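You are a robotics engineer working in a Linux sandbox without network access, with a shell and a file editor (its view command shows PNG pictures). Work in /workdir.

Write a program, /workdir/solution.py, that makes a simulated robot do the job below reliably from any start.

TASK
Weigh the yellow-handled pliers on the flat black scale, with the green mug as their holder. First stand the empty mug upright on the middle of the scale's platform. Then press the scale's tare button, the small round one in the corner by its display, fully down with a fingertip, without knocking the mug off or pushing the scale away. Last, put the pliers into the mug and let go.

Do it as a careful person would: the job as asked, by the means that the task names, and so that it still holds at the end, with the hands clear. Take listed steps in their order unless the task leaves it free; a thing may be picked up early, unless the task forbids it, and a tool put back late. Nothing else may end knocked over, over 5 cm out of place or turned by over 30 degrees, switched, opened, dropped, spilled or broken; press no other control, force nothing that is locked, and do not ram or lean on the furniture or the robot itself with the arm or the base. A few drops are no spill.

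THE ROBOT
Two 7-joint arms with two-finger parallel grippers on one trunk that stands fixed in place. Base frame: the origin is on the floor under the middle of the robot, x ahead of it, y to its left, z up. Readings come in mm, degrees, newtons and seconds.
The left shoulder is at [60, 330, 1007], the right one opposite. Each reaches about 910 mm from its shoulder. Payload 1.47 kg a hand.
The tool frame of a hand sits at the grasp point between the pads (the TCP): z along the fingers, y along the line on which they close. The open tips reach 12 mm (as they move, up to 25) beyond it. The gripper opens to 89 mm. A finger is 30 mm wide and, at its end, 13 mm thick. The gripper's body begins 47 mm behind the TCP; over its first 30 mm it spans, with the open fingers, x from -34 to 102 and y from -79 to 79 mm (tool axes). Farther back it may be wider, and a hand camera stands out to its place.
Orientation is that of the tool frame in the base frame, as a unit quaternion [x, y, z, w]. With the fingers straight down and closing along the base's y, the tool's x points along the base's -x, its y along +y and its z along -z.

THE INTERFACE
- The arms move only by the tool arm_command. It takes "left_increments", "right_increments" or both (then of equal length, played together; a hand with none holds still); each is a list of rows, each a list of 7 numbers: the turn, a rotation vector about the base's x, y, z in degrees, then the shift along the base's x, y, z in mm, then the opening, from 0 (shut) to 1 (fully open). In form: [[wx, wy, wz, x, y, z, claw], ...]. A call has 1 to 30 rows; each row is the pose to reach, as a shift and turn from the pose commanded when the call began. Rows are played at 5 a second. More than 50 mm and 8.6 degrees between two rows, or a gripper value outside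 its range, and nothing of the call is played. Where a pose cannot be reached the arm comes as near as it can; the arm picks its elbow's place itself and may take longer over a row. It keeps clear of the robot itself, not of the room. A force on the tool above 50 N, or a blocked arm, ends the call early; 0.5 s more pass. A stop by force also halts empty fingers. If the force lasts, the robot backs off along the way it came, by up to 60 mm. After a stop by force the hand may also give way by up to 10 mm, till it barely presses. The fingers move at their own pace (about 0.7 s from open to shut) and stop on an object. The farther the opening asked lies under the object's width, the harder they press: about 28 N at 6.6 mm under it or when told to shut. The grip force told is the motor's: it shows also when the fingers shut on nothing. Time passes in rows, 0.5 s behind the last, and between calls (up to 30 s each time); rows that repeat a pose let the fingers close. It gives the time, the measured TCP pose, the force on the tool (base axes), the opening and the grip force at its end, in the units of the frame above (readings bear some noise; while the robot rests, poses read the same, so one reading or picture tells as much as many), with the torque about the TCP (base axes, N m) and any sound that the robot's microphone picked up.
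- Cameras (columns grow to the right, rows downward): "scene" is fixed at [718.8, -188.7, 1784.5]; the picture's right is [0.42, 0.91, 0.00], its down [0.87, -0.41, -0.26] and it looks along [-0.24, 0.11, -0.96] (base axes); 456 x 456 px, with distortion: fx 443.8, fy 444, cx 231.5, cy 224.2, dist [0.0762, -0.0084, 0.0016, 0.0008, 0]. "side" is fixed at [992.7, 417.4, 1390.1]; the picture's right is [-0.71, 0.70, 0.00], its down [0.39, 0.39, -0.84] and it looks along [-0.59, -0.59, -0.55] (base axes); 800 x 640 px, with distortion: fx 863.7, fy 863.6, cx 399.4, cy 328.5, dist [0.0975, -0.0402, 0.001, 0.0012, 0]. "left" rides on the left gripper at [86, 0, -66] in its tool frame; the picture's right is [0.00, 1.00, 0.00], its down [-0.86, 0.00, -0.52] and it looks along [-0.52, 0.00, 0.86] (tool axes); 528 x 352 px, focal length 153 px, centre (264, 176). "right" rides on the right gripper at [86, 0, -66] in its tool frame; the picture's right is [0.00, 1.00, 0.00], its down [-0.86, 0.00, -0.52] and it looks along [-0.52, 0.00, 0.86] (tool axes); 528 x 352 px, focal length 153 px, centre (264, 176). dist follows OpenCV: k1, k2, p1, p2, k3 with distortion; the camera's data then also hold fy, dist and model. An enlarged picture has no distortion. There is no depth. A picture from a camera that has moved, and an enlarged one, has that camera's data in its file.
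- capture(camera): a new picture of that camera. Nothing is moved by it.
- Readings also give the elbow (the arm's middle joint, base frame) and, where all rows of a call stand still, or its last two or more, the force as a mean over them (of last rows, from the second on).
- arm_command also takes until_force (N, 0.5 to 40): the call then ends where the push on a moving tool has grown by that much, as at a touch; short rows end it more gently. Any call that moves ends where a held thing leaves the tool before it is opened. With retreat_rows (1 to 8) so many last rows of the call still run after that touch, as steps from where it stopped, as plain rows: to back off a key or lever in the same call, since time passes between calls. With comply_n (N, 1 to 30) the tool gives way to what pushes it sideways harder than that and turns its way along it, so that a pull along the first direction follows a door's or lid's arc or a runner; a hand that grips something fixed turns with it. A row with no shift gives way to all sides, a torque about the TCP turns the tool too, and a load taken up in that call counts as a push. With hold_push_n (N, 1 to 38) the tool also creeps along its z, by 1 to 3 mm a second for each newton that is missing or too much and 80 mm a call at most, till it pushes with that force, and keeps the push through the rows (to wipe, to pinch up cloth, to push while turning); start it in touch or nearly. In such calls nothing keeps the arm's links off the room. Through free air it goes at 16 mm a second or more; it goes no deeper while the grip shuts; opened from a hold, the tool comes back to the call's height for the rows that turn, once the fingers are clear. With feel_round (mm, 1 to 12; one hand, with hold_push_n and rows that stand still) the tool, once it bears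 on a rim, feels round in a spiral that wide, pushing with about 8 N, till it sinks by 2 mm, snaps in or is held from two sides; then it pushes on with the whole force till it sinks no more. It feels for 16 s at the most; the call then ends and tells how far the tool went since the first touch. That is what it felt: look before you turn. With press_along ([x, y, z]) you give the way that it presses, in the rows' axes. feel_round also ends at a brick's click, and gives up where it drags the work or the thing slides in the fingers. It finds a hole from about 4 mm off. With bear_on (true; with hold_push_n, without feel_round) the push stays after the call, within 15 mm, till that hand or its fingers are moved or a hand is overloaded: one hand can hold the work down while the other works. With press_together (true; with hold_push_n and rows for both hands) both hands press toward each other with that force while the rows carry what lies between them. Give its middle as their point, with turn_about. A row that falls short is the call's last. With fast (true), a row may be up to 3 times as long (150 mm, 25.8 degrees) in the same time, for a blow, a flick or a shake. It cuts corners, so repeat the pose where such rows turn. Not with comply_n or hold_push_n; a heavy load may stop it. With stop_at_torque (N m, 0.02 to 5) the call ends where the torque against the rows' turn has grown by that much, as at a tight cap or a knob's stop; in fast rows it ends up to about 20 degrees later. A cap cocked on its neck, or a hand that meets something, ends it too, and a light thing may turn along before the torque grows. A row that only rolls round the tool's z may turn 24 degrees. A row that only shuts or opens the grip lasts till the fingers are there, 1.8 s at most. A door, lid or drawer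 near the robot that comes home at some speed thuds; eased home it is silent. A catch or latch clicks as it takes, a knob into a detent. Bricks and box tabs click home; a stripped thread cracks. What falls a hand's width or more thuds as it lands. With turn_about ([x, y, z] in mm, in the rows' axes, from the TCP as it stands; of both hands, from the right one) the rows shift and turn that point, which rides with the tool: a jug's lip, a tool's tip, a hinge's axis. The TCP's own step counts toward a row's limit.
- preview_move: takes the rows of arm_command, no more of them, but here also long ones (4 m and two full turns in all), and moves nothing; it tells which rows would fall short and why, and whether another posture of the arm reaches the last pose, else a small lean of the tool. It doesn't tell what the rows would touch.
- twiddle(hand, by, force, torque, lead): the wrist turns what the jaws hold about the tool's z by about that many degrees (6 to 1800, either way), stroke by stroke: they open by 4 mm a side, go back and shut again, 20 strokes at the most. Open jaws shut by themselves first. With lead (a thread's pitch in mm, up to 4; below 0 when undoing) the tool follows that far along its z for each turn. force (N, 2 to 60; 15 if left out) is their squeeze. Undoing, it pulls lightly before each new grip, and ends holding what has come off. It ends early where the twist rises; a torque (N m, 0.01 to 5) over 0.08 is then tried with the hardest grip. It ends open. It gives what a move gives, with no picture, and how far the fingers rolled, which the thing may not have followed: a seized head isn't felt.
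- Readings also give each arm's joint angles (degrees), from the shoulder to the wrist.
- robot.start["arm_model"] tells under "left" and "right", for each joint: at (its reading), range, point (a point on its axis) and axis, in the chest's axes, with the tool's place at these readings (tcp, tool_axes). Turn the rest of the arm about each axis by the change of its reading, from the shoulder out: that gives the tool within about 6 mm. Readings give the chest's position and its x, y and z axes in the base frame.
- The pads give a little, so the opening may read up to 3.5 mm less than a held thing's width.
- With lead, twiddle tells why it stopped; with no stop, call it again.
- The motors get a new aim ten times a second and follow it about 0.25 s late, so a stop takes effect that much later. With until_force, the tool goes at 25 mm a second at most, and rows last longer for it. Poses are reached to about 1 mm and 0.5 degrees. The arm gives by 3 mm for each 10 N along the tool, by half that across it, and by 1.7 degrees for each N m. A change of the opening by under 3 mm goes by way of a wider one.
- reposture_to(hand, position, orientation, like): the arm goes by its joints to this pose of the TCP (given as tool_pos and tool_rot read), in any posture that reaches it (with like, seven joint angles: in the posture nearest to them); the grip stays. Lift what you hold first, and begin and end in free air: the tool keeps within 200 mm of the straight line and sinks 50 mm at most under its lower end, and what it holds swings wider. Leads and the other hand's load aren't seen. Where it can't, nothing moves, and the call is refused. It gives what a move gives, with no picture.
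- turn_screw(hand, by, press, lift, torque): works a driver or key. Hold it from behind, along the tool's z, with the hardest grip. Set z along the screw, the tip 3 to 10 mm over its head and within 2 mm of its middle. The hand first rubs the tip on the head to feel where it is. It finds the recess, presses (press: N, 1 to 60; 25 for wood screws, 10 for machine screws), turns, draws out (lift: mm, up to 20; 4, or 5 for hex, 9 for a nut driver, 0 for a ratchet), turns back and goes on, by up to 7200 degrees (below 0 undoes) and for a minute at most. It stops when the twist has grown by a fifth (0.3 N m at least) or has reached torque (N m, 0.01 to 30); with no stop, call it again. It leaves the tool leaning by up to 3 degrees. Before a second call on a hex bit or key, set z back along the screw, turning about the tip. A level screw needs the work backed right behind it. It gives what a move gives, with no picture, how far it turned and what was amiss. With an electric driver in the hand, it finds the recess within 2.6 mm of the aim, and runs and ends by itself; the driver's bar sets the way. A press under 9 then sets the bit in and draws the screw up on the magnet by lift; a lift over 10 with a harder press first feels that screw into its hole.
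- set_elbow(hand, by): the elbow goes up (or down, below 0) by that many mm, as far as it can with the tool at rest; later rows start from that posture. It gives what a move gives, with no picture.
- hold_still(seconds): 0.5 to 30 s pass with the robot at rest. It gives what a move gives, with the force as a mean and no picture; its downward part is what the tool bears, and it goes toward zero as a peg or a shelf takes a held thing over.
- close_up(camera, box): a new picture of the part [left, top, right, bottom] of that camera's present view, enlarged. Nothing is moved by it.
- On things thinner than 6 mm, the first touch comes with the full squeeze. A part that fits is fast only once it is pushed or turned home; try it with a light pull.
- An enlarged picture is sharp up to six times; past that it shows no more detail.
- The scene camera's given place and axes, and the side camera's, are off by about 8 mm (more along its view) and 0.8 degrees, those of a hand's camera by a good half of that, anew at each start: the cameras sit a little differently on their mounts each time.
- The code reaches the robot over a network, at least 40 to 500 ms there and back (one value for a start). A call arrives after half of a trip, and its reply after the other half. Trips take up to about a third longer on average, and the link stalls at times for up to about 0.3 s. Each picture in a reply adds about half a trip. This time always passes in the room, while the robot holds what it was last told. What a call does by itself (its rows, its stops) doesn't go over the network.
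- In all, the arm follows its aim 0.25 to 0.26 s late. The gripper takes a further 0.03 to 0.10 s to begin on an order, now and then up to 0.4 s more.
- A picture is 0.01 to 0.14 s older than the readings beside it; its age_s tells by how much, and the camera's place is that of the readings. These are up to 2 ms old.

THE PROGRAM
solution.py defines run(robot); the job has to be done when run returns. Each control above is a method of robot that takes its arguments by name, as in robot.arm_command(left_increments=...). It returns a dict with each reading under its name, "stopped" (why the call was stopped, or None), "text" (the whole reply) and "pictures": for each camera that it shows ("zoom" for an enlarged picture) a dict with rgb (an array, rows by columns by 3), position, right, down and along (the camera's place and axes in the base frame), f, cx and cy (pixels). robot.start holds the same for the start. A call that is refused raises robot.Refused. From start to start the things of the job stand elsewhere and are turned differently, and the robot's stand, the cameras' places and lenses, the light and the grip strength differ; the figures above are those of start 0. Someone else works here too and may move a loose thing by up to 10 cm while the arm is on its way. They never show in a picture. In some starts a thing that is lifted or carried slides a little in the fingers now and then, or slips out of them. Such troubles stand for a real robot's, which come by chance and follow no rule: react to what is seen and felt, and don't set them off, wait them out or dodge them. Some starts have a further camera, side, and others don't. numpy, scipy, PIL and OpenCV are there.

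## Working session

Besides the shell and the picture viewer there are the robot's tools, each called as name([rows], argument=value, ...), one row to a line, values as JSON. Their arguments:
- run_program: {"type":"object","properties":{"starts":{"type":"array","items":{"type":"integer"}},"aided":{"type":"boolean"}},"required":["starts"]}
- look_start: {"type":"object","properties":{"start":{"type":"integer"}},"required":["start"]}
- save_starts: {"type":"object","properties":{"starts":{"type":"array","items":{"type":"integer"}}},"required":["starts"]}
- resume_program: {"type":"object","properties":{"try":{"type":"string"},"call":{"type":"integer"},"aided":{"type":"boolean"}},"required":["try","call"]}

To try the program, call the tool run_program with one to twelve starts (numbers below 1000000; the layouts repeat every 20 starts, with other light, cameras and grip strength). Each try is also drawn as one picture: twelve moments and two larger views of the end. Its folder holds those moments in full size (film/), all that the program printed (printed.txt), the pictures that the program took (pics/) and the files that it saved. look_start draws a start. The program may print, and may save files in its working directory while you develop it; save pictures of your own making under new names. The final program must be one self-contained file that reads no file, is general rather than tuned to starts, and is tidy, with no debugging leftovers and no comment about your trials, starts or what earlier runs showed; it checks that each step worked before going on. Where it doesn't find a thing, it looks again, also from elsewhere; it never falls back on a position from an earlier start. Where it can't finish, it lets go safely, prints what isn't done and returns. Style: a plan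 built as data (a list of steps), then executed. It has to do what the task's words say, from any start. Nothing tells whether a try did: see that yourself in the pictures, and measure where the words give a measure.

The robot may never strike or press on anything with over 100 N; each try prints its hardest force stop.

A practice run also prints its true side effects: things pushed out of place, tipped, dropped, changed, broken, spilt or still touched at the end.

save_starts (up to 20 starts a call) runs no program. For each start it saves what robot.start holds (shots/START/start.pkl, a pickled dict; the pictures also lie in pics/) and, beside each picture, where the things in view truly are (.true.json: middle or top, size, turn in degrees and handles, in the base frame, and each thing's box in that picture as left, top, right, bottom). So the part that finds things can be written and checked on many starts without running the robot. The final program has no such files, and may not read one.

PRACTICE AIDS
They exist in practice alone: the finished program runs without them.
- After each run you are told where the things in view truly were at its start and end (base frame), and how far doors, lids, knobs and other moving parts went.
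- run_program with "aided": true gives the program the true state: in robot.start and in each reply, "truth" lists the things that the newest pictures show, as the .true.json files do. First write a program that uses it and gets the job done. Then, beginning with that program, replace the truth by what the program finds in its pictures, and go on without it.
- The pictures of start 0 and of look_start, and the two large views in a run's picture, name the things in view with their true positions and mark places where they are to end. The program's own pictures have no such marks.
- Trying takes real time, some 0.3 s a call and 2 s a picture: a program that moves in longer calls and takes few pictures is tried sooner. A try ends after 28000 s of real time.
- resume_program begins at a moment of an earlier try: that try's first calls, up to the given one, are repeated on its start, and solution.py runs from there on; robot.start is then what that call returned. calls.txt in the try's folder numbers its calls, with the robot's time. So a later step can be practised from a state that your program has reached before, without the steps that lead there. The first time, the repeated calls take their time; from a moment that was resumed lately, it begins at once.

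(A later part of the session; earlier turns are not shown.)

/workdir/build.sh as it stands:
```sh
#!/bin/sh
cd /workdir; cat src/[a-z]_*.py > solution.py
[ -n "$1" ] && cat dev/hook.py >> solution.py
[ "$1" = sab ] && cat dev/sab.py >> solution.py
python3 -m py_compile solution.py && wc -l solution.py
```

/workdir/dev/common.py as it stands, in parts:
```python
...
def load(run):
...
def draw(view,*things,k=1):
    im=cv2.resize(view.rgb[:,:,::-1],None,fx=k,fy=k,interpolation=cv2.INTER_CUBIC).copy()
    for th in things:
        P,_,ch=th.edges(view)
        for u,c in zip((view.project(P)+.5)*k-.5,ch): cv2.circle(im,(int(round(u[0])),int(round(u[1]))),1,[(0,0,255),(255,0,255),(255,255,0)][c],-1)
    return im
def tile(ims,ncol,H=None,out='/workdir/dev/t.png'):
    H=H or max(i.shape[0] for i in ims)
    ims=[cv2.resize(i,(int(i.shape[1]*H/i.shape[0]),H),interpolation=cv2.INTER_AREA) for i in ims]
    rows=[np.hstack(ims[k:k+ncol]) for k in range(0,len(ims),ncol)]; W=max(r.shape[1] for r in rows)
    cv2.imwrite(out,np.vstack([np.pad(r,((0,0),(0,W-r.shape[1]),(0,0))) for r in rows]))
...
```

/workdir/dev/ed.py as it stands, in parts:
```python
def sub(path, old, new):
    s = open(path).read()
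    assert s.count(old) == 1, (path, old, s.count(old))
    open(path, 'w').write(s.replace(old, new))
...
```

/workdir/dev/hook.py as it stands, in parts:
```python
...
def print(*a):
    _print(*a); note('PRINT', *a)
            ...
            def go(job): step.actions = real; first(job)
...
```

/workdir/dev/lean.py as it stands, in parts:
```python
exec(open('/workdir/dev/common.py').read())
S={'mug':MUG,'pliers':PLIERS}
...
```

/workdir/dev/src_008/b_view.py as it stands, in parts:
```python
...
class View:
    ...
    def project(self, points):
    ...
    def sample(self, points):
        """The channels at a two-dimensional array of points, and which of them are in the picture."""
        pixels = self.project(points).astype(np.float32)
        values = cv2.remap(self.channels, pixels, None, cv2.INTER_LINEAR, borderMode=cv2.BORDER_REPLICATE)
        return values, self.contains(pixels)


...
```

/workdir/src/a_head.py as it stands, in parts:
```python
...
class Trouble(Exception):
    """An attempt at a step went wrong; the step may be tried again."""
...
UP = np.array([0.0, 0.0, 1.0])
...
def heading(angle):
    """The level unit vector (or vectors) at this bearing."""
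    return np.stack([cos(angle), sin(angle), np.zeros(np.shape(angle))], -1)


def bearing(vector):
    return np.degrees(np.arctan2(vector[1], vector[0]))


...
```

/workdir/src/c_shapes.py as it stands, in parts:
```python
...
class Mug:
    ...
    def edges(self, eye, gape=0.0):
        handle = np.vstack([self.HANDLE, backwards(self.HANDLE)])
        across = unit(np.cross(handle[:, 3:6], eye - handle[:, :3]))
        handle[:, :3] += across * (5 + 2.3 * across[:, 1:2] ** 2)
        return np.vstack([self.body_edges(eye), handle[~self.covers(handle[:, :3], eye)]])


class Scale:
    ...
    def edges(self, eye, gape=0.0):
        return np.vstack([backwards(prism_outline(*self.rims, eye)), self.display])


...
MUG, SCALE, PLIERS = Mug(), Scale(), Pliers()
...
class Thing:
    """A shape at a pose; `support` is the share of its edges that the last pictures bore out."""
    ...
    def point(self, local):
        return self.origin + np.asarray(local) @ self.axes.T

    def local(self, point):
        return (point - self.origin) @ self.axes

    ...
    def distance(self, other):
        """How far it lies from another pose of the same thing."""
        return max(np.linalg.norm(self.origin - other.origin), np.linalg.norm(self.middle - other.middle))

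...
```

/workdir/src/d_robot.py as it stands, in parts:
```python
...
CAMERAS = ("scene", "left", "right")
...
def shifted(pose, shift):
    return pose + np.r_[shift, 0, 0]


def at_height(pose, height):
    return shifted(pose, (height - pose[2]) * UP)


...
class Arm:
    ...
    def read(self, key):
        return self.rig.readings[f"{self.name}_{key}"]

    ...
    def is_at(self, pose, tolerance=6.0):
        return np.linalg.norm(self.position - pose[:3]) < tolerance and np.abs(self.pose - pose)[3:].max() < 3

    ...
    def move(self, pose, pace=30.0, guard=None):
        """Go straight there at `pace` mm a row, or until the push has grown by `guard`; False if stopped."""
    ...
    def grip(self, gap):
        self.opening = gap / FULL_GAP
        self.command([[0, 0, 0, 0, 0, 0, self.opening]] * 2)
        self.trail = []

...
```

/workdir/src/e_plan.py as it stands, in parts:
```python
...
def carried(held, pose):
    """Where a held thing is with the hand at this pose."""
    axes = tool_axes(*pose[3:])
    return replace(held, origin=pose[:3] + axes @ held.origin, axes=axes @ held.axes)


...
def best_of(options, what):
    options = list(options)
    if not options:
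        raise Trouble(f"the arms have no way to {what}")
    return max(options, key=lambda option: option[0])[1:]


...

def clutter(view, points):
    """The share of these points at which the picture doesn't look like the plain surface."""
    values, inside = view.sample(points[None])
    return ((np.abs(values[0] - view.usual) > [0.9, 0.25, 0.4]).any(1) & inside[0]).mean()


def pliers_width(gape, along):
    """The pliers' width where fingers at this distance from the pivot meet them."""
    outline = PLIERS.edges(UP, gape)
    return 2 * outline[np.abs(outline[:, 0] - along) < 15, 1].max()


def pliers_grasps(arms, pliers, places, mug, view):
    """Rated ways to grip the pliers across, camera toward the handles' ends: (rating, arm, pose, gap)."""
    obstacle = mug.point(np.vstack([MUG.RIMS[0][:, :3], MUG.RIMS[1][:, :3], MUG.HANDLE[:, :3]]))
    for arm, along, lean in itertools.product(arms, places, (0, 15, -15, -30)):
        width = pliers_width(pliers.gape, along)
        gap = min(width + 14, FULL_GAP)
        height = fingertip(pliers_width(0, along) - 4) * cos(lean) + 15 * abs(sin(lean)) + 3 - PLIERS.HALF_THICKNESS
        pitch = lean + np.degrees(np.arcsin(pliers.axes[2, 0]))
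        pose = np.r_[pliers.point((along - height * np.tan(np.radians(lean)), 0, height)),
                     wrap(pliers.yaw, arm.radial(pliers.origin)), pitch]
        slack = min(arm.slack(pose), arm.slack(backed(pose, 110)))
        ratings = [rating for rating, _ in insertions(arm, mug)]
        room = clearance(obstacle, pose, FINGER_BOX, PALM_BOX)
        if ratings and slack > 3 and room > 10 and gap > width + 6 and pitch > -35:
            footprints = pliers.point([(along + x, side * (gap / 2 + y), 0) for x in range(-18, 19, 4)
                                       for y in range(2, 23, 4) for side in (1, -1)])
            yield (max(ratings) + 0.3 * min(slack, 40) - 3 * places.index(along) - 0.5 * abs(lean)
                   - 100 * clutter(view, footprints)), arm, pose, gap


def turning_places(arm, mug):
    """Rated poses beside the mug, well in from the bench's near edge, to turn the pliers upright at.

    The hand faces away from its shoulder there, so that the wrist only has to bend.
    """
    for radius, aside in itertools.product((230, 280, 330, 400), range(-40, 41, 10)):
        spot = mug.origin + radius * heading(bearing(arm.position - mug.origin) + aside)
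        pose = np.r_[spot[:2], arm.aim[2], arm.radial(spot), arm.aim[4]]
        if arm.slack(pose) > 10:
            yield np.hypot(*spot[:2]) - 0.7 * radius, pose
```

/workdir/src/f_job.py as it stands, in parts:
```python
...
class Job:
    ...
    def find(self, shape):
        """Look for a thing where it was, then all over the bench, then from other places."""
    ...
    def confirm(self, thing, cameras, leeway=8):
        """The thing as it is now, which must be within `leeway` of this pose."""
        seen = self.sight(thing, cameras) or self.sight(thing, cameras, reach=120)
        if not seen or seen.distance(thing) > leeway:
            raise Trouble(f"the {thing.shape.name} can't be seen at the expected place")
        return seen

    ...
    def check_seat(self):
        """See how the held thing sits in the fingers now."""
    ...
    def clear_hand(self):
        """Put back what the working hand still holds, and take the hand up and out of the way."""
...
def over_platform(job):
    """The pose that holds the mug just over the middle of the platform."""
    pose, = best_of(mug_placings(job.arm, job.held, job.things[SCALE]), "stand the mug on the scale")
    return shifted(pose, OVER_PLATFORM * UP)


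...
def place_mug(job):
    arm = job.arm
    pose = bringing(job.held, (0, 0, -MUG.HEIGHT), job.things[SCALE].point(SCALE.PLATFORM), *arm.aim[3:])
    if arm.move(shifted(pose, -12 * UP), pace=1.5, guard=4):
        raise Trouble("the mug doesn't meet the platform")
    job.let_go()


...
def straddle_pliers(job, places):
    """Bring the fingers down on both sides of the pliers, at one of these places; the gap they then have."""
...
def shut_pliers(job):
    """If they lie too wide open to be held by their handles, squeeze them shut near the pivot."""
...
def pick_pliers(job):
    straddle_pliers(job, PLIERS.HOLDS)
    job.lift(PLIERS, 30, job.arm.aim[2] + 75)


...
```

```bash
cd /workdir; cat src/f_job.py; cat dev/hook.py dev/sab.py dev/ed.py dev/tr.sh
```

```text
# ---------------------------------------------------------------- what is known of the job

class Job:
    """The bench, the things as they were last seen, the newest pictures, and the arm that is at work."""

    SEARCH_REACH = 480
    FREE_HEIGHT = 235

    def __init__(self, robot):
        self.rig = Rig(robot)
        self.centre = None
        self.misfit = np.inf
        self.things = {}
        self.views = []
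        self.arm = None
        self.held = None
        self.grasps_tried = []
        self.tared = False

    def stations(self, arm):
        """Poses from which this hand overlooks the bench; the last is where it waits."""
        inward, outward = (arm.radial(self.centre) + arm.side * aside for aside in (12, 35))
        near = np.r_[(arm.shoulder + 520 * heading(inward))[:2], self.centre[2] + self.FREE_HEIGHT]
        away = np.r_[(arm.shoulder + 420 * heading(outward))[:2], near[2] + 80]
        return [np.r_[near, inward - arm.side * 100, 0], np.r_[near, inward, 45],
                np.r_[away, wrap(bearing(self.centre - away), outward), 52]]

    def hover(self, pose):
        """The nearest pose above this one that is clear of all on the bench and within the arm's reach."""
        pose = at_height(pose, max(pose[2], self.centre[2] + self.FREE_HEIGHT))
        options = [shifted(pose, shift * heading(self.arm.radial(pose))) for shift in range(-200, 101, 10)]
        return max(options, key=lambda option: 10 * min(self.arm.slack(option), 15) - level_distance(option, pose))

    def look_at(self, thing, cameras, margin=25):
        self.views = [self.rig.look(camera, thing.middle, thing.shape.size + margin) for camera in cameras]

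    def surfaces(self, thing):
        """The heights on which a thing may rest about this place; one view alone can't tell them apart."""
        scale = self.things.get(SCALE)
        if len(self.views) == 1 or thing.shape is SCALE or not scale:
            return [thing.bottom]
        return [self.centre[2]] + [scale.origin[2]] * int(level_distance(thing.origin, scale.origin) < 250)

    def recognise(self, thing, reach=25):
        """The thing as the newest pictures show it, within reach of this pose; None if it isn't there."""
        kept = refine(thing, self.views)
        fits = [find_resting(thing.shape, self.views, np.r_[thing.origin[:2], height], reach)
                for height in self.surfaces(thing)]
        if len(self.views) == len(CAMERAS):
            fits += [find_resting(thing.shape, self.views, np.r_[thing.origin[:2], self.centre[2]], reach + 20, lean)
                     for lean in thing.shape.leans]
        seen = max([kept, *fits], key=lambda fit: fit.support + 0.06 * (fit is kept) + 0.13 * (fit.tilt < 0.1))
        if seen.support < thing.shape.enough:
            return None
        self.things[thing.shape] = seen
        return seen

    def sight(self, thing, cameras=CAMERAS, reach=25):
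        self.look_at(thing, cameras, reach)
        return self.recognise(thing, reach)

    def sight_on_bench(self, shape):
        """Search all that the cameras overlook from where they are."""
        guesses = resting_guesses(shape, self.centre, coarseness=2)
        places = [place for camera in CAMERAS for place in
                  search(guesses, self.rig.look(camera, self.centre, self.SEARCH_REACH), self.SEARCH_REACH, 5)]
        places.sort(key=lambda place: -place.support)
        return next(filter(None, (self.sight(place, reach=50) for place in places[:4])), None)

    def find(self, shape):
        """Look for a thing where it was, then all over the bench, then from other places."""
        seen = shape in self.things and self.sight(self.things[shape]) or self.sight_on_bench(shape)
        for arm in self.rig.arms.values():
            for station in self.stations(arm) if not seen else ():
                arm.swing(station)
                seen = seen or self.sight_on_bench(shape)
        if not seen:
            self.things.pop(shape, None)
            raise Trouble(f"can't find the {shape.name}")
        return seen

    def confirm(self, thing, cameras, leeway=8):
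        """The thing as it is now, which must be within `leeway` of this pose."""
        seen = self.sight(thing, cameras) or self.sight(thing, cameras, reach=120)
        if not seen or seen.distance(thing) > leeway:
            raise Trouble(f"the {thing.shape.name} can't be seen at the expected place")
        return seen

    def choose_grasp(self, thing, options):
        """The best of the rated grasps; those already tried on the thing as it lies now rate lower."""
        tried = [pose for earlier, pose in self.grasps_tried if earlier.distance(thing) < 4]
        return best_of([(rating - 20 * sum(np.linalg.norm(pose - other) < 10 for other in tried), arm, pose, *rest)
                        for rating, arm, pose, *rest in options], f"grip the {thing.shape.name}")

    def approach(self, thing, pose, distances):
        """Close in on a grasp in stages, following the thing with the hand's camera."""
        arm = self.arm
        self.grasps_tried.append((thing, pose))
        arm.swing(self.hover(backed(pose, distances[0])))
        arm.go(backed(pose, distances[0]))
        for distance in distances[1:]:
            shift = self.confirm(thing, [arm.name]).middle - thing.middle
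            arm.go(backed(shifted(pose, shift), distance), pace=8, guard=5)
        self.confirm(thing, [arm.name])

    def lift(self, shape, gap, height):
        """Grip, lift to this height and make sure that the thing came along."""
        self.arm.grip(gap)
        self.held = in_hand(replace(self.things[shape], gape=0.0), self.arm.pose)
        self.arm.go(at_height(self.arm.aim, height), pace=8)
        self.check_load()

    def check_load(self):
        if not self.arm.is_gripping or self.arm.push() > -1:
            raise Trouble(f"the hand doesn't hold the {self.held.shape.name}")

    def check_seat(self):
        """See how the held thing sits in the fingers now."""
        self.check_load()
        thing = carried(self.held, self.arm.pose)
        self.look_at(thing, self.rig.arms)
        seen = refine(thing, self.views, FREE, reaches=(12, 9, 6, 4, 3, 2.5, 2.5))
        if seen.support < thing.shape.enough:
            raise Trouble(f"can't see how the hand holds the {thing.shape.name}")
        self.held = in_hand(seen, self.arm.pose)

    def let_go(self):
        self.arm.grip(FULL_GAP)
        self.things.pop(self.held.shape, None)
        self.held = None

    def clear_hand(self):
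        """Put back what the working hand still holds, and take the hand up and out of the way."""
        arm = self.arm
        if not arm:
            return
        if self.held and arm.is_gripping:
            for pose in arm.trail[::-1]:
                arm.move(pose, pace=15, guard=8)
        if self.held:
            self.let_go()
        if arm.position[2] < self.centre[2] + self.FREE_HEIGHT - 10:
            arm.move(backed(arm.aim, 70), pace=15)
            arm.move(self.hover(arm.aim))
        if arm.opening < 1:
            arm.grip(FULL_GAP)
        arm.swing(self.stations(arm)[-1])
        self.arm = None


# ---------------------------------------------------------------- the steps

OVER_PLATFORM = 14.0
ON_MIDDLE, NEAR_MIDDLE = 8.0, 16.0


def find_bench(job):
    """The bench's height, from its grain in the first pictures, ahead of the hands."""
    hands = np.mean([position for position, _ in job.rig.first_frames.values()], axis=0)
    ahead = hands + 250 * heading(bearing(hands))
    shoulder = job.rig.arms["left"].shoulder[2]
    pairs = match_texture(job.rig.first_views.values(), np.r_[ahead[:2], shoulder - 250], 450)
    if not pairs:
        raise Trouble("can't make out the bench")
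    job.centre = np.r_[ahead[:2], commonest_height(pairs, np.arange(shoulder - 500, shoulder, 5))]


def calibrate(job):
    """Look at the bench from several sides and adjust the cameras until they agree."""
    views = []
    for arm in job.rig.arms.values():
        views.append(job.rig.look(arm.name, job.centre, 250))
        for station in job.stations(arm):
            arm.swing(station)
            views.append(job.rig.look(arm.name, job.centre, 220))
    views.append(job.rig.look("scene", job.centre, 280))
    pairs = match_texture(views, job.centre, 350)
    if {view.camera for pair in pairs for view in pair[::2]} != set(CAMERAS):
        raise Trouble("the cameras share too little of the bench")
    job.rig.errors, job.centre[2], job.misfit = adjust_cameras(pairs, job.centre[2])


def cameras_agree(job):
    return job.misfit < 1.5


def off_middle(mug, scale):
    """How far the mug's foot is from the middle of the platform."""
    return np.linalg.norm(scale.local(mug.point((0, 0, -MUG.HEIGHT))) - SCALE.PLATFORM)


def pick_mug(job):
    scale, mug = job.things.get(SCALE) or job.find(SCALE), job.find(MUG)
    if handles_stick_out(mug, job.views):
        raise Trouble("the pliers are in the mug")
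    job.tared = False
    job.arm, pose = job.choose_grasp(mug, mug_grasps(job.rig.arms.values(), mug))
    job.approach(mug, pose, distances=(110, 70, 35, 0))
    job.lift(MUG, 45, pose[2] + scale.origin[2] + OVER_PLATFORM - mug.bottom)


def over_platform(job):
    """The pose that holds the mug just over the middle of the platform."""
    pose, = best_of(mug_placings(job.arm, job.held, job.things[SCALE]), "stand the mug on the scale")
    return shifted(pose, OVER_PLATFORM * UP)


def carry_mug(job):
    """Low and in short legs, seeing after each how the mug sits in the fingers."""
    arm, gripped = job.arm, job.held
    for _ in range(12):
        job.check_seat()
        if level_distance(over_platform(job), arm.aim) < 30:
            job.confirm(job.things[SCALE], CAMERAS, leeway=150)
        elif job.held.distance(gripped) > 12:
            raise Trouble("the mug slid in the fingers")
        pose = over_platform(job)
        if arm.is_at(pose):
            return
        if pose[2] > arm.aim[2] + 4:
            arm.go(at_height(arm.aim, pose[2]), pace=8)
        arm.go(arm.aim + (pose - arm.aim) / (1 + level_distance(pose, arm.aim) // 90), pace=20, guard=6)
    raise Trouble("the mug doesn't get over the platform")


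def place_mug(job):
    arm = job.arm
    pose = bringing(job.held, (0, 0, -MUG.HEIGHT), job.things[SCALE].point(SCALE.PLATFORM), *arm.aim[3:])
    if arm.move(shifted(pose, -12 * UP), pace=1.5, guard=4):
        raise Trouble("the mug doesn't meet the platform")
    job.let_go()


def mug_stands(job):
    scale = job.find(SCALE)
    expected = job.things.get(MUG) or resting(MUG, scale.point(SCALE.PLATFORM))
    mug = job.recognise(expected) or job.find(MUG)
    return off_middle(mug, scale) < (NEAR_MIDDLE if job.tared else ON_MIDDLE) and mug.tilt < 5


def press_tare(job):
    scale, mug = job.things[SCALE], job.things[MUG]
    job.arm, = best_of(pressing_arms(job.rig.arms.values(), scale, mug), "press the button")
    arm = job.arm
    arm.swing(job.hover(over_button(arm, scale, mug, 0)))
    arm.grip(0)
    arm.go(over_button(arm, scale, mug, 110))
    for height in (50, 8):
        scale = job.confirm(scale, [arm.name])
        arm.go(over_button(arm, scale, mug, height), guard=6)
    arm.move(over_button(arm, scale, mug, -6), pace=1, guard=4)
    arm.command([[0, 0, 0, 0, 0, 0, arm.opening]] * 10, hold_push_n=10)
    pressed = arm.push() > 7 and arm.is_at(over_button(arm, scale, mug, -2))
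    arm.go(over_button(arm, scale, mug, 110))
    arm.grip(FULL_GAP)
    scale = job.confirm(scale, [arm.name])
    job.tared = pressed and read_display(scale, job.views[0]) != "load"


def scale_is_tared(job):
    return job.tared


def straddle_pliers(job, places):
    """Bring the fingers down on both sides of the pliers, at one of these places; the gap they then have."""
    pliers = job.things[PLIERS]
    grasps = pliers_grasps(job.rig.arms.values(), pliers, places, job.things[MUG], job.views[0])
    job.arm, pose, gap = job.choose_grasp(pliers, grasps)
    job.arm.grip(gap)
    job.approach(pliers, pose, distances=(110, 65, 28, 0))
    return gap


def shut_pliers(job):
    """If they lie too wide open to be held by their handles, squeeze them shut near the pivot."""
    if job.find(PLIERS).gape > 9:
        gap = straddle_pliers(job, PLIERS.SQUEEZES)
        job.arm.grip(0)
        job.arm.grip(gap)
        job.clear_hand()
        job.find(PLIERS)


def pick_pliers(job):
    straddle_pliers(job, PLIERS.HOLDS)
    job.lift(PLIERS, 30, job.arm.aim[2] + 75)


def carry_pliers(job):
    """Turn them nose down beside the mug, then bring them over it."""
    arm, mug = job.arm, job.things[MUG]
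    yaw, = best_of(insertions(arm, mug), "reach over the mug")
    beside, = best_of(turning_places(arm, mug), "turn the pliers upright")
    arm.go(beside, pace=20)
    arm.go(np.r_[beside[:2], over_mug(job.held, mug, beside[3])[2:]], pace=20)
    job.check_seat()
    over = over_mug(job.held, mug, yaw)
    arm.go(at_height(arm.aim, over[2]))
    arm.go(over, pace=20)


def lower_pliers(job):
    arm = job.arm
    for _ in range(3):
        job.check_seat()
        mug = job.confirm(job.things[MUG], ["scene", job.rig.other(arm).name], leeway=NEAR_MIDDLE)
        if off_middle(mug, job.things[SCALE]) > NEAR_MIDDLE:
            raise Trouble("the mug has left the middle of the platform")
        over = over_mug(job.held, mug, arm.aim[3])
        arm.go(over)
        nose = carried(job.held, over).point((PLIERS.NOSE, 0, 0))
        bottom = shifted(over, (mug.origin[2] - MUG.DEPTH - nose[2]) * UP)
        arm.move(shifted(bottom, -5 * UP), pace=4.5, guard=4)
        if arm.position[2] < bottom[2] + 15:
            job.let_go()
            return
        arm.go(over)
    raise Trouble("the pliers don't go into the mug")


def pliers_are_in(job):
    """Their handles stick out of the mug, and the scale has taken their weight."""
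    scale, mug = job.things[SCALE], job.things[MUG]
    views = [job.rig.look(camera, mug.origin, 170) for camera in CAMERAS]
    return handles_stick_out(mug, views) and all(read_display(scale, view) != "zero" for view in views)


@dataclass
class Step:
    goal: str
    actions: list
    check: object
    tries: int


PLAN = [
    Step("survey the bench", [find_bench, calibrate], cameras_agree, tries=2),
    Step("stand the mug on the middle of the platform", [pick_mug, carry_mug, place_mug], mug_stands, tries=8),
    Step("press the tare button", [press_tare], scale_is_tared, tries=4),
    Step("put the pliers into the mug", [shut_pliers, pick_pliers, carry_pliers, lower_pliers], pliers_are_in,
         tries=8),
]


def attempt(job, goal, *actions):
    """Do the actions in turn; the last one's result, or None after trouble."""
    try:
        return [action(job) for action in actions][-1]
    except Trouble as trouble:
        print(f"{goal}: {trouble}")
        return None


def first_undone(job, count):
    """The first of the plan's first `count` steps whose goal doesn't hold, else the one after them."""
    return next((index for index, step in enumerate(PLAN[:count]) if not attempt(job, step.goal, step.check)), count)


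def run(robot):
    """Take the steps in their order; after each, go back to the first whose goal doesn't hold."""
    job, index = Job(robot), 0
    tries_left = [step.tries for step in PLAN]
    while index < len(PLAN) and tries_left[index]:
        tries_left[index] -= 1
        attempt(job, PLAN[index].goal, *PLAN[index].actions)
        attempt(job, "clear the hands", Job.clear_hand)
        index = first_undone(job, index + 1)
    print("Not done: " + "; ".join(step.goal for step in PLAN[index:]) if PLAN[index:] else "Done.")


# ================================================================ DEV HOOKS
import pickle, sys, time, traceback
np.set_printoptions(precision=1, suppress=True, linewidth=200)
LOG, TRUTH, LINES, SPENT = [], {}, [], {}
def note(*a):
    LINES.append(' '.join(str(x) for x in a))
_print = print
def print(*a):
    _print(*a); note('PRINT', *a)
def _truth(r):
    t = r.get('truth') or []
    if isinstance(t, dict): t = t['things']
    for x in t: TRUTH[x['name']] = x
def _true(shape):
    T = TRUTH
    try:
        if shape is MUG:
            t = T['mug']; c = np.array(t['centre']) - 18.7 * heading(t['yaw']); c[2] = t['foot_top_z'][1]; return c, t['yaw'], t['tilt']
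        if shape is SCALE:
            t = T['kitchen scale pan']; return np.array(t['top']) - turn(t['yaw'] * UP) @ Scale.PLATFORM, t['yaw'], 0
        t = T['pliers']; a = t['yaw']; c = np.array(t['centre']) - 51.2 * heading(a) - 9.1 * heading(a + 90); c[2] = t['foot_top_z'][0] + 8.5; return c, a, t['tilt']
    except KeyError: return None
def _cmp(th):
    s = '%s %s yaw %.0f tilt %.0f gape %.0f s %.2f' % (th.shape.name, th.origin, th.yaw, th.tilt, th.gape, th.support)
    t = _true(th.shape)
    if t: s += '  ERR %s a %.0f ttilt %s' % (th.origin - t[0], wrap(th.yaw - t[1]), t[2])
    return s
def _stack():
    return '/'.join(f.name for f in traceback.extract_stack()[:-2] if f.filename == __file__ or 'solution' in f.filename if not f.name.startswith('_') and f.name not in ('run', 'attempt', 'command', 'move', '<genexpr>', '<listcomp>', '<module>'))
_call = Rig.call
def _Call(self, control, **k):
    t0 = time.time(); r = _call(self, control, **k); _truth(r); SPENT[control] = SPENT.get(control, 0) + time.time() - t0
    if control == 'close_up':
        LOG.append(dict(cam=k['camera'], tag=_stack(), pic=r['pictures']['zoom'], truth=dict(TRUTH), time=self.readings['time'], fits=[],
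                        state={q: v for q, v in self.readings.items() if q not in ('pictures', 'text', 'truth', 'arm_model')}))
    elif control != 'hold_still':
        a = self.arms[k.get('hand') or ('left' if 'left_increments' in k else 'right')]
        extra = [(q, r[q]) for q in r if q not in self.robot.start and 'joints allow' not in q and 'stopped' not in q and 'mean' not in q]
        note('  %6.1f' % r['time'], a.name[0], _stack(), a.pose, 'q', np.array(a.read('joint angles')).astype(int), 'E', np.array(a.read('elbow')).astype(int), 'F', a.read('ft_force'), 'gap', a.read('finger_gap'), a.read('finger_force'), (r['stopped'] or '')[:100], extra or '')
    else:
        note('   still', [(r.get(n + '_mean force'), r.get(n + '_moment')) for n in self.arms])
    return r
Rig.call = _Call
def _fit(views, th):
    for l in LOG[-len(views):]: l['fits'].append((th.shape.name, th.origin, th.axes, th.gape, th.support))
_sight = Job.recognise
def _Sight(self, thing, *a, **k):
    r = _sight(self, thing, *a, **k)
    note('SEE', len(LOG) - len(self.views), [v.camera[0] for v in self.views], _cmp(r) if r else 'NONE ' + thing.shape.name, *(FITS if len(FITS) > 2 else ())); FITS.clear()
    if r: _fit(self.views, r)
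    return r
Job.recognise = _Sight
_seat = Job.check_seat
def _Seat(self):
    before = self.held; _seat(self); th = carried(self.held, self.arm.pose); _fit(self.views, th)
    note('SEAT', len(LOG) - len(self.views), _cmp(th), 'shift', self.held.origin - before.origin, 'turn', Rotation.from_matrix(self.held.axes @ before.axes.T).as_rotvec(degrees=True))
Job.check_seat = _Seat
_fr = find_resting
def find_resting(shape, views, spot, reach, lean=0):
    r = _fr(shape, views, spot, reach, lean); FITS.append('%d:%.2f/%.0f' % (lean, r.support, r.tilt)); return r
FITS = []
_ya = handles_stick_out
def handles_stick_out(mug, views):
    note('YELLOW', yellow_above(mug, views, 33, -15, 3), yellow_above(mug, views, 85, 30, 75)); return _ya(mug, views)
_rd = read_display
def read_display(scale, view):
    r = _rd(scale, view); note('DISPLAY', view.camera, r); return r
_init = Job.__init__
JOBS = []
RESUME_TARED = True
def _Init(self, robot):
    _init(self, robot); JOBS.append(self); _truth(robot.start)
Job.__init__ = _Init
_run = run
def run(robot):
    t0 = time.time()
    for step in PLAN: step.tries = min(step.tries, 4)
    if robot.start['time'] > 1:
        robot.start.setdefault('arm_model', {'left': {'point': [[60.0, 330.0, 0.0], [60.0, 330.0, 0.0], [1.6, 415.2, 274.2], [41.0, 385.4, 291.8], [312.9, 172.1, 354.6], [312.9, 172.1, 354.6], [371.5, 123.8, 257.6]]}, 'right': {'point': [[60.0, -330.0, 0.0], [60.0, -330.0, 0.0], [7.0, -466.1, 254.0], [44.2, -437.3, 277.2], [301.0, -215.8, 368.5], [301.0, -215.8, 368.5], [355.8, -163.2, 271.5]]}})
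        robot.start['pictures'] = {c: robot.capture(camera=c)['pictures'][c] for c in CAMERAS}
        def centre(job):
            job.centre = np.array([610., -20, 800])
            for arm in job.rig.arms.values():
                job.arm = arm; arm.opening = 0.99; arm.grip(FULL_GAP); job.clear_hand()
        PLAN[0].actions[0] = centre
        def once(step, first):
            real = step.actions
            def go(job): step.actions = real; first(job)
            step.actions = [go]
        once(PLAN[1], lambda job: None)
        if RESUME_TARED: once(PLAN[2], lambda job: setattr(job, 'tared', True))
    try: _run(robot)
    except Exception:
        note(traceback.format_exc()); _print(traceback.format_exc()[-900:])
    j = JOBS[-1]
    note('bench', j.centre, 'misfit', getattr(j, 'misfit', None), j.rig.errors)
    _print('t=%.0f pics=%d real=%.0f' % (j.rig.readings['time'], len(LOG), time.time() - t0))
    for l in LOG:
        l['pic'] = dict(l['pic']); l['pic']['rgb'] = cv2.imencode('.jpg', l['pic']['rgb'], [cv2.IMWRITE_JPEG_QUALITY, 97, cv2.IMWRITE_JPEG_SAMPLING_FACTOR, cv2.IMWRITE_JPEG_SAMPLING_FACTOR_444])[1]
    LOG[-1].update(errors=j.rig.errors, bench=j.centre[2])
    pickle.dump(LOG, open('log.pkl', 'wb')); open('trace.txt', 'w').write('\n'.join(LINES) + '\n')

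# ================================================================ SABOTAGE
RNG = np.random.default_rng()
SAB = dict(mug=RNG.uniform(2, 28), pliers=RNG.choice([0, 0, 0, 1, 3, 3]), frac=RNG.uniform(0.15, 1), leg=0)
_move = Arm.move
def _Move(self, pose, pace=30.0, guard=None):
    job, st, at = JOBS[-1], _stack(), None
    path = np.linspace(self.aim, pose, 60)
    if 'carry_mug' in st and SAB['mug']:
        for p in path:
            out = np.abs(job.things[SCALE].local(carried(job.held, p).point((0, 0, -95))))[:2] - SCALE.HALF_SIZE
            if out.max() < SAB['mug']: at = p; _print('SAB mug %.0f' % SAB['mug']); SAB['mug'] = None; break
    if 'carry_pliers' in st and SAB['pliers'] is not None and (np.abs(pose - self.aim).max() > 20):
        SAB['leg'] += 1 + (SAB['leg'] == 2)
        if SAB['leg'] > SAB['pliers']:
            if SAB['pliers'] == 0:
                roll = TRUTH['duct tape roll']['centre']
                at = min(path, key=lambda p: level_distance(carried(job.held, p).point((20, 0, 0)), roll))
                at = shifted(at, np.r_[(np.array(roll) - carried(job.held, at).point((RNG.uniform(-10, 110), 0, 0)))[:2] * RNG.uniform(0.3, 0.8), 0])
            else: at = path[int(59 * SAB['frac'])]
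            _print('SAB pliers', SAB['pliers'], '%.2f' % SAB['frac']); SAB['pliers'] = None
    if at is None: return _move(self, pose, pace, guard)
    _move(self, at, pace, guard)
    keep = self.opening
    self.grip(min(89, self.read('finger_gap') + 9)); self.rig.call('hold_still', seconds=1); self.opening = min(keep, 0.3)
    self.rig.readings.update({'stopped': 'sabotage', self.name + '_finger_force': 0})
    return False
Arm.move = _Move
def sub(path, old, new):
    s = open(path).read()
    assert s.count(old) == 1, (path, old, s.count(old))
    open(path, 'w').write(s.replace(old, new))
A, B, C, D, E, F = ('/workdir/src/%s.py' % n for n in ('a_head', 'b_view', 'c_shapes', 'd_robot', 'e_plan', 'f_job'))
#!/bin/sh
# run, before, after
grep -v still runs/$1/trace.txt | sed -E 's/ q \[[^]]*\]//; s/ E \[[^]]*\]//; s/stopped in row [0-9]+ \([a-z ]+\)://; s/the force on the tool changed by as much.*/TOUCH/; s/ +/ /g; s/; the commanded.*//' | grep -B${2:-4} -A${3:-3} -E "${4:-PRINT (stand|put|press|clear|survey)}" | cut -c1-190
```

```bash
cd /workdir; cp -r src dev/src_013; cat > /tmp/e1.py <<'EOF'
exec(open('/workdir/dev/ed.py').read())

# carrying the mug
s = open(F).read()
a, b = s.index('def carry_mug(job):'), s.index('def place_mug(job):')
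s = s[:a] + '''def check_mug(job):
    """See how the mug sits in the fingers, and raise it if it hangs too low to pass over the scale."""
    before = job.held
    job.check_seat()
    if job.held.distance(before) > 12:
        raise Trouble("the mug slid in the fingers")
    job.arm.go(at_height(job.arm.aim, over_platform(job)[2]), pace=8)


def carry_mug(job):
    """Low over the bench up to the scale, then in one move across its edge."""
    arm, scale = job.arm, job.things[SCALE]
    check_mug(job)
    way = np.linspace(arm.aim, over_platform(job), 80)
    beside = [pose for pose in way[3:] if off_scale(carried(job.held, pose), scale) > 12]
    if beside:
        arm.go(beside[-1], pace=20, guard=6)
        check_mug(job)
    for _ in range(3):
        arm.go(over_platform(job), pace=20)
        job.check_seat()
        job.confirm(job.things[SCALE], CAMERAS, leeway=150)
        if arm.is_at(over_platform(job)):
            return
        arm.go(at_height(arm.aim, over_platform(job)[2]), pace=8)
    raise Trouble("the mug doesn't get over the platform")


''' + s[b:]
open(F, 'w').write(s)
sub(F, '''def pick_mug(job):''', '''def off_scale(mug, scale):
    """The level gap between the mug's foot and the scale."""
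    outside = np.abs(scale.local(mug.point((0, 0, -MUG.HEIGHT)))[:2]) - SCALE.HALF_SIZE
    return np.linalg.norm(np.maximum(outside, 0)) - MUG.RADIUS


def pick_mug(job):''')
sub(F, '"""See how the mug sits in the fingers, and raise it if it hangs too low to pass over the scale."""',
    '"""See how the mug sits in the fingers, and hold it just high enough to pass over the scale."""')

# recognition
sub(F, "seen = max([kept, *fits], key=lambda fit: fit.support + 0.06 * (fit is kept) + 0.13 * (fit.tilt < 0.1))",
    "seen = max([kept, *fits], key=lambda fit: fit.support + (0.04 if fit is kept else -0.08 * (fit.tilt > 0.1)))")

# pliers without room around them
sub(F, '''    def choose_grasp(self, thing, options):
        """The best of the rated grasps; those already tried on the thing as it lies now rate lower."""
        tried = [pose for earlier, pose in self.grasps_tried if earlier.distance(thing) < 4]
''', '''    def tried_on(self, thing):
        """The grasps that were tried in vain on the thing as it lies now."""
        return [pose for earlier, pose in self.grasps_tried if earlier.distance(thing) < 4]

    def choose_grasp(self, thing, options):
        """The best of the rated grasps; those tried in vain rate lower."""
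        tried = self.tried_on(thing)
''')
s = open(F).read()
a, b = s.index('def shut_pliers(job):'), s.index('def pick_pliers(job):')
s = s[:a] + '''def ready_pliers(job):
    """If they lie wide open, or couldn't be gripped where they lie, squeeze them shut and slide them clear."""
    pliers = job.find(PLIERS)
    if pliers.gape > 9 or job.tried_on(pliers):
        slide, = best_of(pliers_slides(pliers, job.views[0]), "slide the pliers")
        gap = straddle_pliers(job, PLIERS.SQUEEZES)
        job.arm.grip(0)
        job.arm.move(shifted(job.arm.aim, slide), pace=8, guard=8)
        job.arm.grip(gap)
        job.clear_hand()
        job.find(PLIERS)


''' + s[b:]
s = s.replace('[shut_pliers,', '[ready_pliers,')
open(F, 'w').write(s)

sub(E, '''def clutter(view, points):
    """The share of these points at which the picture doesn't look like the plain surface."""
    values, inside = view.sample(points[None])
    return ((np.abs(values[0] - view.usual) > [0.9, 0.25, 0.4]).any(1) & inside[0]).mean()
''', '''def clutter(view, points, pliers):
    """The share of the space just over these points where the picture shows neither bench nor pliers."""
    points = np.vstack([points + height * UP for height in (0, 20, 40)])
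    outline = cv2.convexHull(view.project(pliers.edges(view)[0]).astype(np.float32))
    values, inside = view.sample(points[None])
    odd = (np.abs(values[0] - view.usual) > [0.9, 0.25, 0.4]).any(1) & inside[0]
    return sum(cv2.pointPolygonTest(outline, pixel, False) < 0 for pixel in view.project(points[odd])) / len(points)
''')
sub(E, "- 100 * clutter(view, footprints)), arm, pose, gap", "- 100 * clutter(view, footprints, pliers)), arm, pose, gap")
sub(E, '''def turning_places(arm, mug):''', '''def pliers_slides(pliers, view):
    """Rated shifts that make room around the pliers, rather short and not toward the robot: (rating, shift)."""
    room = pliers.point([(x, y, 0) for x in range(-35, 140, 8) for y in range(-64, 65, 8)])
    outward = heading(bearing(pliers.middle))
    for length, angle in itertools.product((0, 25, 45), range(0, 360, 30)):
        shift = length * heading(angle)
        yield -clutter(view, room + shift, pliers) - 0.0003 * (length - 0.8 * shift @ outward), shift


def turning_places(arm, mug):''')
EOF
python3 /tmp/e1.py && ./build.sh dev && cat dev/common.py && ls runs | tail -30
```

```text
1306 solution.py
import sys,pickle,glob,os,time,json
exec(''.join(open(f).read() for f in sorted(glob.glob('/workdir/src/[a-z]_*.py'))))
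np.set_printoptions(precision=1,suppress=True,linewidth=200)
Z=np.zeros(6)
def load(run):
    L=pickle.load(open(f'/workdir/runs/{run}/log.pkl','rb')); f=f'/workdir/runs/{run}/cal.pkl'
    f=f'/workdir/dev/cal_{run}.pkl'
    for l in L:
        if l['pic']['rgb'].ndim<3: l['pic']['rgb']=cv2.imdecode(l['pic']['rgb'],1)
    if 'errors' in L[-1]: err,h=L[-1]['errors'],L[-1]['bench']
    elif os.path.exists(f): err,h=pickle.load(open(f,'rb'))
    else:
        T=L[0]['truth']; mid=(np.array(T['mug']['centre'])+T['pliers']['centre']+T['kitchen scale pan']['top'])/3; mid[2]=800
        t=time.time(); V=[View(l['cam'],l['pic'],Z) for l in L if l['tag']=='cal' and l['cam']!='side' and l['pic']['f']!=L[0]['pic']['f'] and l['pic']['f']>153]
        pairs=match_texture(V,mid,350); err,h,mis=adjust_cameras(pairs,800); print(run,len(V),len(pairs),'h %.2f'%h,'mis %.2f'%mis,time.time()-t)
        pickle.dump((err,h),open(f,'wb'))
    for l in L:
        if l['cam']!='side': l['view']=View(l['cam'],l['pic'],err[l['cam']])
    return L
def plane(view,o,u,v,hu,hv,res,grid=10):
    U,V=np.meshgrid(np.arange(-hu,hu,res),-np.arange(-hv,hv,res))
    P=np.array(o)+U[...,None]*u+V[...,None]*v
    im=cv2.remap(view.rgb,view.project(P).astype('f4'),None,cv2.INTER_CUBIC)[:,:,::-1].copy()
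    if grid:
        k=int(round(grid/res)); im[int(round(hv/res))%k::k,::5]=(255,0,255); im[::5,int(round(hu/res))%k::k]=(255,0,255)
        im[int(round(hv/res)),::2]=(0,0,255); im[::2,int(round(hu/res))]=(0,0,255)
    return im
def true_thing(T,name):
    if name=='mug':
        t=T['mug']; c=np.array(t['centre']); a=t['yaw']; c=c-18.7*heading(a); c[2]=t['foot_top_z'][1]; return Thing(MUG,c,turn(a*UP))
    if name=='scale':
        t=T['kitchen scale pan']; R=turn(t['yaw']*UP); return Thing(SCALE,np.array(t['top'])-R@Scale.PLATFORM,R)
    t=T['pliers']; a=t['yaw']; c=np.array(t['centre'])-51.2*heading(a)-9.1*heading(a+90); c[2]=t['foot_top_z'][0]+8.5; return Thing(PLIERS,c,turn(a*UP))
def draw(view,*things,k=1):
    im=cv2.resize(view.rgb[:,:,::-1],None,fx=k,fy=k,interpolation=cv2.INTER_CUBIC).copy()
    for th in things:
        P,_,ch=th.edges(view)
        for u,c in zip((view.project(P)+.5)*k-.5,ch): cv2.circle(im,(int(round(u[0])),int(round(u[1]))),1,[(0,0,255),(255,0,255),(255,255,0)][c],-1)
    return im
def tile(ims,ncol,H=None,out='/workdir/dev/t.png'):
    H=H or max(i.shape[0] for i in ims)
    ims=[cv2.resize(i,(int(i.shape[1]*H/i.shape[0]),H),interpolation=cv2.INTER_AREA) for i in ims]
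    rows=[np.hstack(ims[k:k+ncol]) for k in range(0,len(ims),ncol)]; W=max(r.shape[1] for r in rows)
    cv2.imwrite(out,np.vstack([np.pad(r,((0,0),(0,W-r.shape[1]),(0,0))) for r in rows]))
def diff(f,t): return '%5.1f %5.1f %5.1f a%6.1f g%4.1f s%.2f'%(*(f.origin-t.origin),wrap(f.yaw-t.yaw),f.gape,f.support)
008_start13
008_start14
008_start2
008_start3
008_start4
008_start7
008_start9
009_start10
009_start11
009_start12
009_start15
009_start16
009_start17
009_start18
009_start19
009_start23
009_start34
009_start5
009_start8
010_start0
011_start23
012_start18
013_start41
013_start42
013_start43
013_start44
013_start45
013_start46
013_start47
013_start48
```

```bash
cd /workdir; cat > dev/slide.py <<'EOF'
exec(open('/workdir/dev/common.py').read())
ims=[]
for run in sys.argv[1:]:
    L=load(run)
    seen=[]
    for l in L:
        if l['cam']=='scene' and 'pliers' in l['tag'] and 'find' in l['tag'] and l['fits'] and l['fits'][-1][0]=='pliers':
            n,o,R,g,s=l['fits'][-1]; p=Thing(PLIERS,o,R,g)
            if any(p.distance(q)<4 for q in seen): continue
            seen.append(p); v=l['view']; t=time.time()
            opts=list(pliers_slides(p,v)); sh,=best_of(opts,'x')
            cl=[]
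            for along in PLIERS.HOLDS+PLIERS.SQUEEZES:
                gap=min(pliers_width(g,along)+14,89)
                cl.append(clutter(v,p.point([(along + x, side * (gap / 2 + y), 0) for x in range(-18, 19, 4) for y in range(2, 23, 4) for side in (1, -1)]),p))
            print(run,o,'g%.0f'%g,'slide',sh,'%.3f -> %.3f'%(-opts[0][0],-max(x[0] for x in opts)),' '.join('%.2f'%c for c in cl),'%.1fs'%(time.time()-t))
            ims.append(draw(v,p,replace(p,origin=p.origin+sh)))
tile(ims,7,260)
EOF
python3 dev/slide.py $(ls runs | grep -E '^(008|009|013)')
```

```text
008_start0 [ 603.9 -353.   807.7] g1 slide [25.  0.  0.] 0.006 -> 0.004 0.00 0.00 0.00 0.00 0.00 0.00 0.00 0.00 0.1s
008_start13 [636.6 190.  808. ] g1 slide [21.7 12.5  0. ] 0.027 -> 0.002 0.00 0.00 0.00 0.00 0.04 0.00 0.00 0.00 0.0s
008_start14 [ 627.1 -290.9  807.4] g1 slide [0. 0. 0.] 0.020 -> 0.020 0.05 0.06 0.03 0.06 0.01 0.04 0.06 0.02 0.0s
008_start14 [ 631.3 -289.5  807.4] g1 slide [0. 0. 0.] 0.024 -> 0.024 0.03 0.03 0.01 0.04 0.00 0.04 0.06 0.03 0.1s
008_start2 [ 543.  -262.8  807.8] g1 slide [0. 0. 0.] 0.001 -> 0.001 0.00 0.00 0.00 0.00 0.00 0.00 0.00 0.00 0.0s
008_start3 [ 603.1 -288.8  809. ] g1 slide [ 12.5 -21.7   0. ] 0.011 -> 0.004 0.00 0.00 0.00 0.00 0.02 0.00 0.00 0.00 0.0s
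008_start4 [ 597.7 -173.3  807.9] g1 slide [0. 0. 0.] 0.005 -> 0.005 0.00 0.00 0.00 0.00 0.00 0.00 0.00 0.00 0.0s
008_start7 [ 531.3 -288.6  806.9] g1 slide [22.5 39.   0. ] 0.078 -> 0.019 0.00 0.03 0.00 0.11 0.03 0.38 0.36 0.00 0.0s
008_start9 [ 519.7 -269.3  807.4] g1 slide [39.  22.5  0. ] 0.045 -> 0.014 0.01 0.04 0.00 0.10 0.00 0.16 0.21 0.00 0.0s
009_start10 [ 572.4 -266.7  807.6] g1 slide [25.  0.  0.] 0.050 -> 0.002 0.00 0.00 0.00 0.00 0.12 0.00 0.00 0.00 0.0s
009_start11 [ 648.8 -214.9  808. ] g0 slide [-25.   0.   0.] 0.071 -> 0.025 0.16 0.15 0.17 0.17 0.18 0.15 0.17 0.00 0.0s
009_start12 [ 532.2 -269.4  808.3] g1 slide [21.7 12.5  0. ] 0.019 -> 0.017 0.02 0.02 0.01 0.02 0.01 0.00 0.01 0.01 0.0s
009_start12 [ 542.5 -254.1  808.3] g3 slide [ 21.7 -12.5   0. ] 0.013 -> 0.009 0.00 0.00 0.00 0.01 0.00 0.00 0.01 0.01 0.0s
009_start15 [ 481.3 -283.4  808.1] g1 slide [45.  0.  0.] 0.107 -> 0.011 0.12 0.05 0.17 0.01 0.17 0.00 0.00 0.33 0.1s
009_start16 [ 563.8 -346.   807.2] g1 slide [-12.5  21.7   0. ] 0.032 -> 0.014 0.00 0.00 0.03 0.00 0.08 0.00 0.00 0.00 0.1s
009_start17 [ 596.8 -249.3  808.7] g1 slide [39.  22.5  0. ] 0.025 -> 0.008 0.01 0.00 0.04 0.00 0.07 0.00 0.00 0.00 0.1s
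009_start18 [ 614.5 -224.2  807. ] g1 slide [ 22.5 -39.    0. ] 0.044 -> 0.007 0.22 0.22 0.17 0.17 0.10 0.01 0.03 0.00 0.1s
009_start18 [ 591.  -324.3  807. ] g29 slide [12.5 21.7  0. ] 0.058 -> 0.012 0.01 0.00 0.03 0.01 0.07 0.30 0.28 0.00 0.1s
009_start19 [ 663.9 -249.7  808. ] g1 slide [-12.5 -21.7   0. ] 0.033 -> 0.021 0.00 0.00 0.00 0.00 0.01 0.00 0.00 0.10 0.0s
009_start23 [ 604.3 -289.9  807.2] g1 slide [ 39.  -22.5   0. ] 0.020 -> 0.005 0.00 0.00 0.00 0.00 0.04 0.00 0.00 0.00 0.0s
009_start23 [ 589.9 -318.2  807.2] g29 slide [45.  0.  0.] 0.060 -> 0.007 0.01 0.01 0.09 0.00 0.21 0.06 0.03 0.00 0.0s
009_start34 [ 628.2 -289.   808. ] g1 slide [ 21.7 -12.5   0. ] 0.004 -> 0.003 0.01 0.01 0.00 0.01 0.00 0.00 0.00 0.00 0.0s
009_start34 [ 583.2 -292.7  808. ] g1 slide [ 22.5 -39.    0. ] 0.062 -> 0.008 0.10 0.10 0.08 0.07 0.06 0.02 0.02 0.00 0.1s
009_start34 [ 590.  -293.2  808. ] g1 slide [ 22.5 -39.    0. ] 0.041 -> 0.007 0.13 0.10 0.11 0.06 0.07 0.02 0.02 0.00 0.0s
009_start5 [ 528.9 -305.4  808.1] g1 slide [0. 0. 0.] 0.005 -> 0.005 0.01 0.01 0.01 0.01 0.01 0.01 0.01 0.01 0.0s
009_start8 [ 599.5 -223.5  808.2] g1 slide [ 21.7 -12.5   0. ] 0.004 -> 0.002 0.00 0.00 0.00 0.00 0.00 0.00 0.00 0.00 0.0s
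013_start45 [ 527.3 -306.3  808.3] g1 slide [ 39.  -22.5   0. ] 0.008 -> 0.006 0.00 0.00 0.00 0.00 0.00 0.00 0.00 0.00 0.0s
013_start45 [ 549.1 -255.6  808.3] g1 slide [ 22.5 -39.    0. ] 0.112 -> 0.023 0.22 0.34 0.10 0.38 0.02 0.24 0.26 0.02 0.1s
013_start46 [ 485.2 -214.9  807.9] g1 slide [39.  22.5  0. ] 0.143 -> 0.019 0.01 0.00 0.09 0.00 0.20 0.07 0.01 0.40 0.1s
013_start46 [ 475.5 -193.6  807.9] g29 slide [ 39.  -22.5   0. ] 0.140 -> 0.007 0.03 0.05 0.01 0.05 0.02 0.01 0.01 0.63 0.1s
013_start46 [ 468.2 -191.8  807.9] g1 slide [45.  0.  0.] 0.161 -> 0.008 0.00 0.00 0.00 0.00 0.00 0.05 0.00 0.74 0.1s
013_start46 [552.5 -96.  867.4] g0 slide [ 22.5 -39.    0. ] 0.150 -> 0.030 0.00 0.00 0.00 0.00 0.00 0.12 0.03 0.77 0.1s
013_start48 [ 598.8 -223.1  808.3] g1 slide [25.  0.  0.] 0.014 -> 0.006 0.00 0.00 0.00 0.00 0.00 0.00 0.00 0.00 0.1s
013_start48 [ 540.6 -153.1  808.3] g1 slide [ 22.5 -39.    0. ] 0.175 -> 0.038 0.01 0.00 0.02 0.00 0.01 0.36 0.23 0.64 0.1s
013_start48 [ 554.7 -147.9  856.6] g0 slide [ 22.5 -39.    0. ] 0.160 -> 0.037 0.01 0.00 0.02 0.00 0.02 0.33 0.20 0.62 0.1s
```

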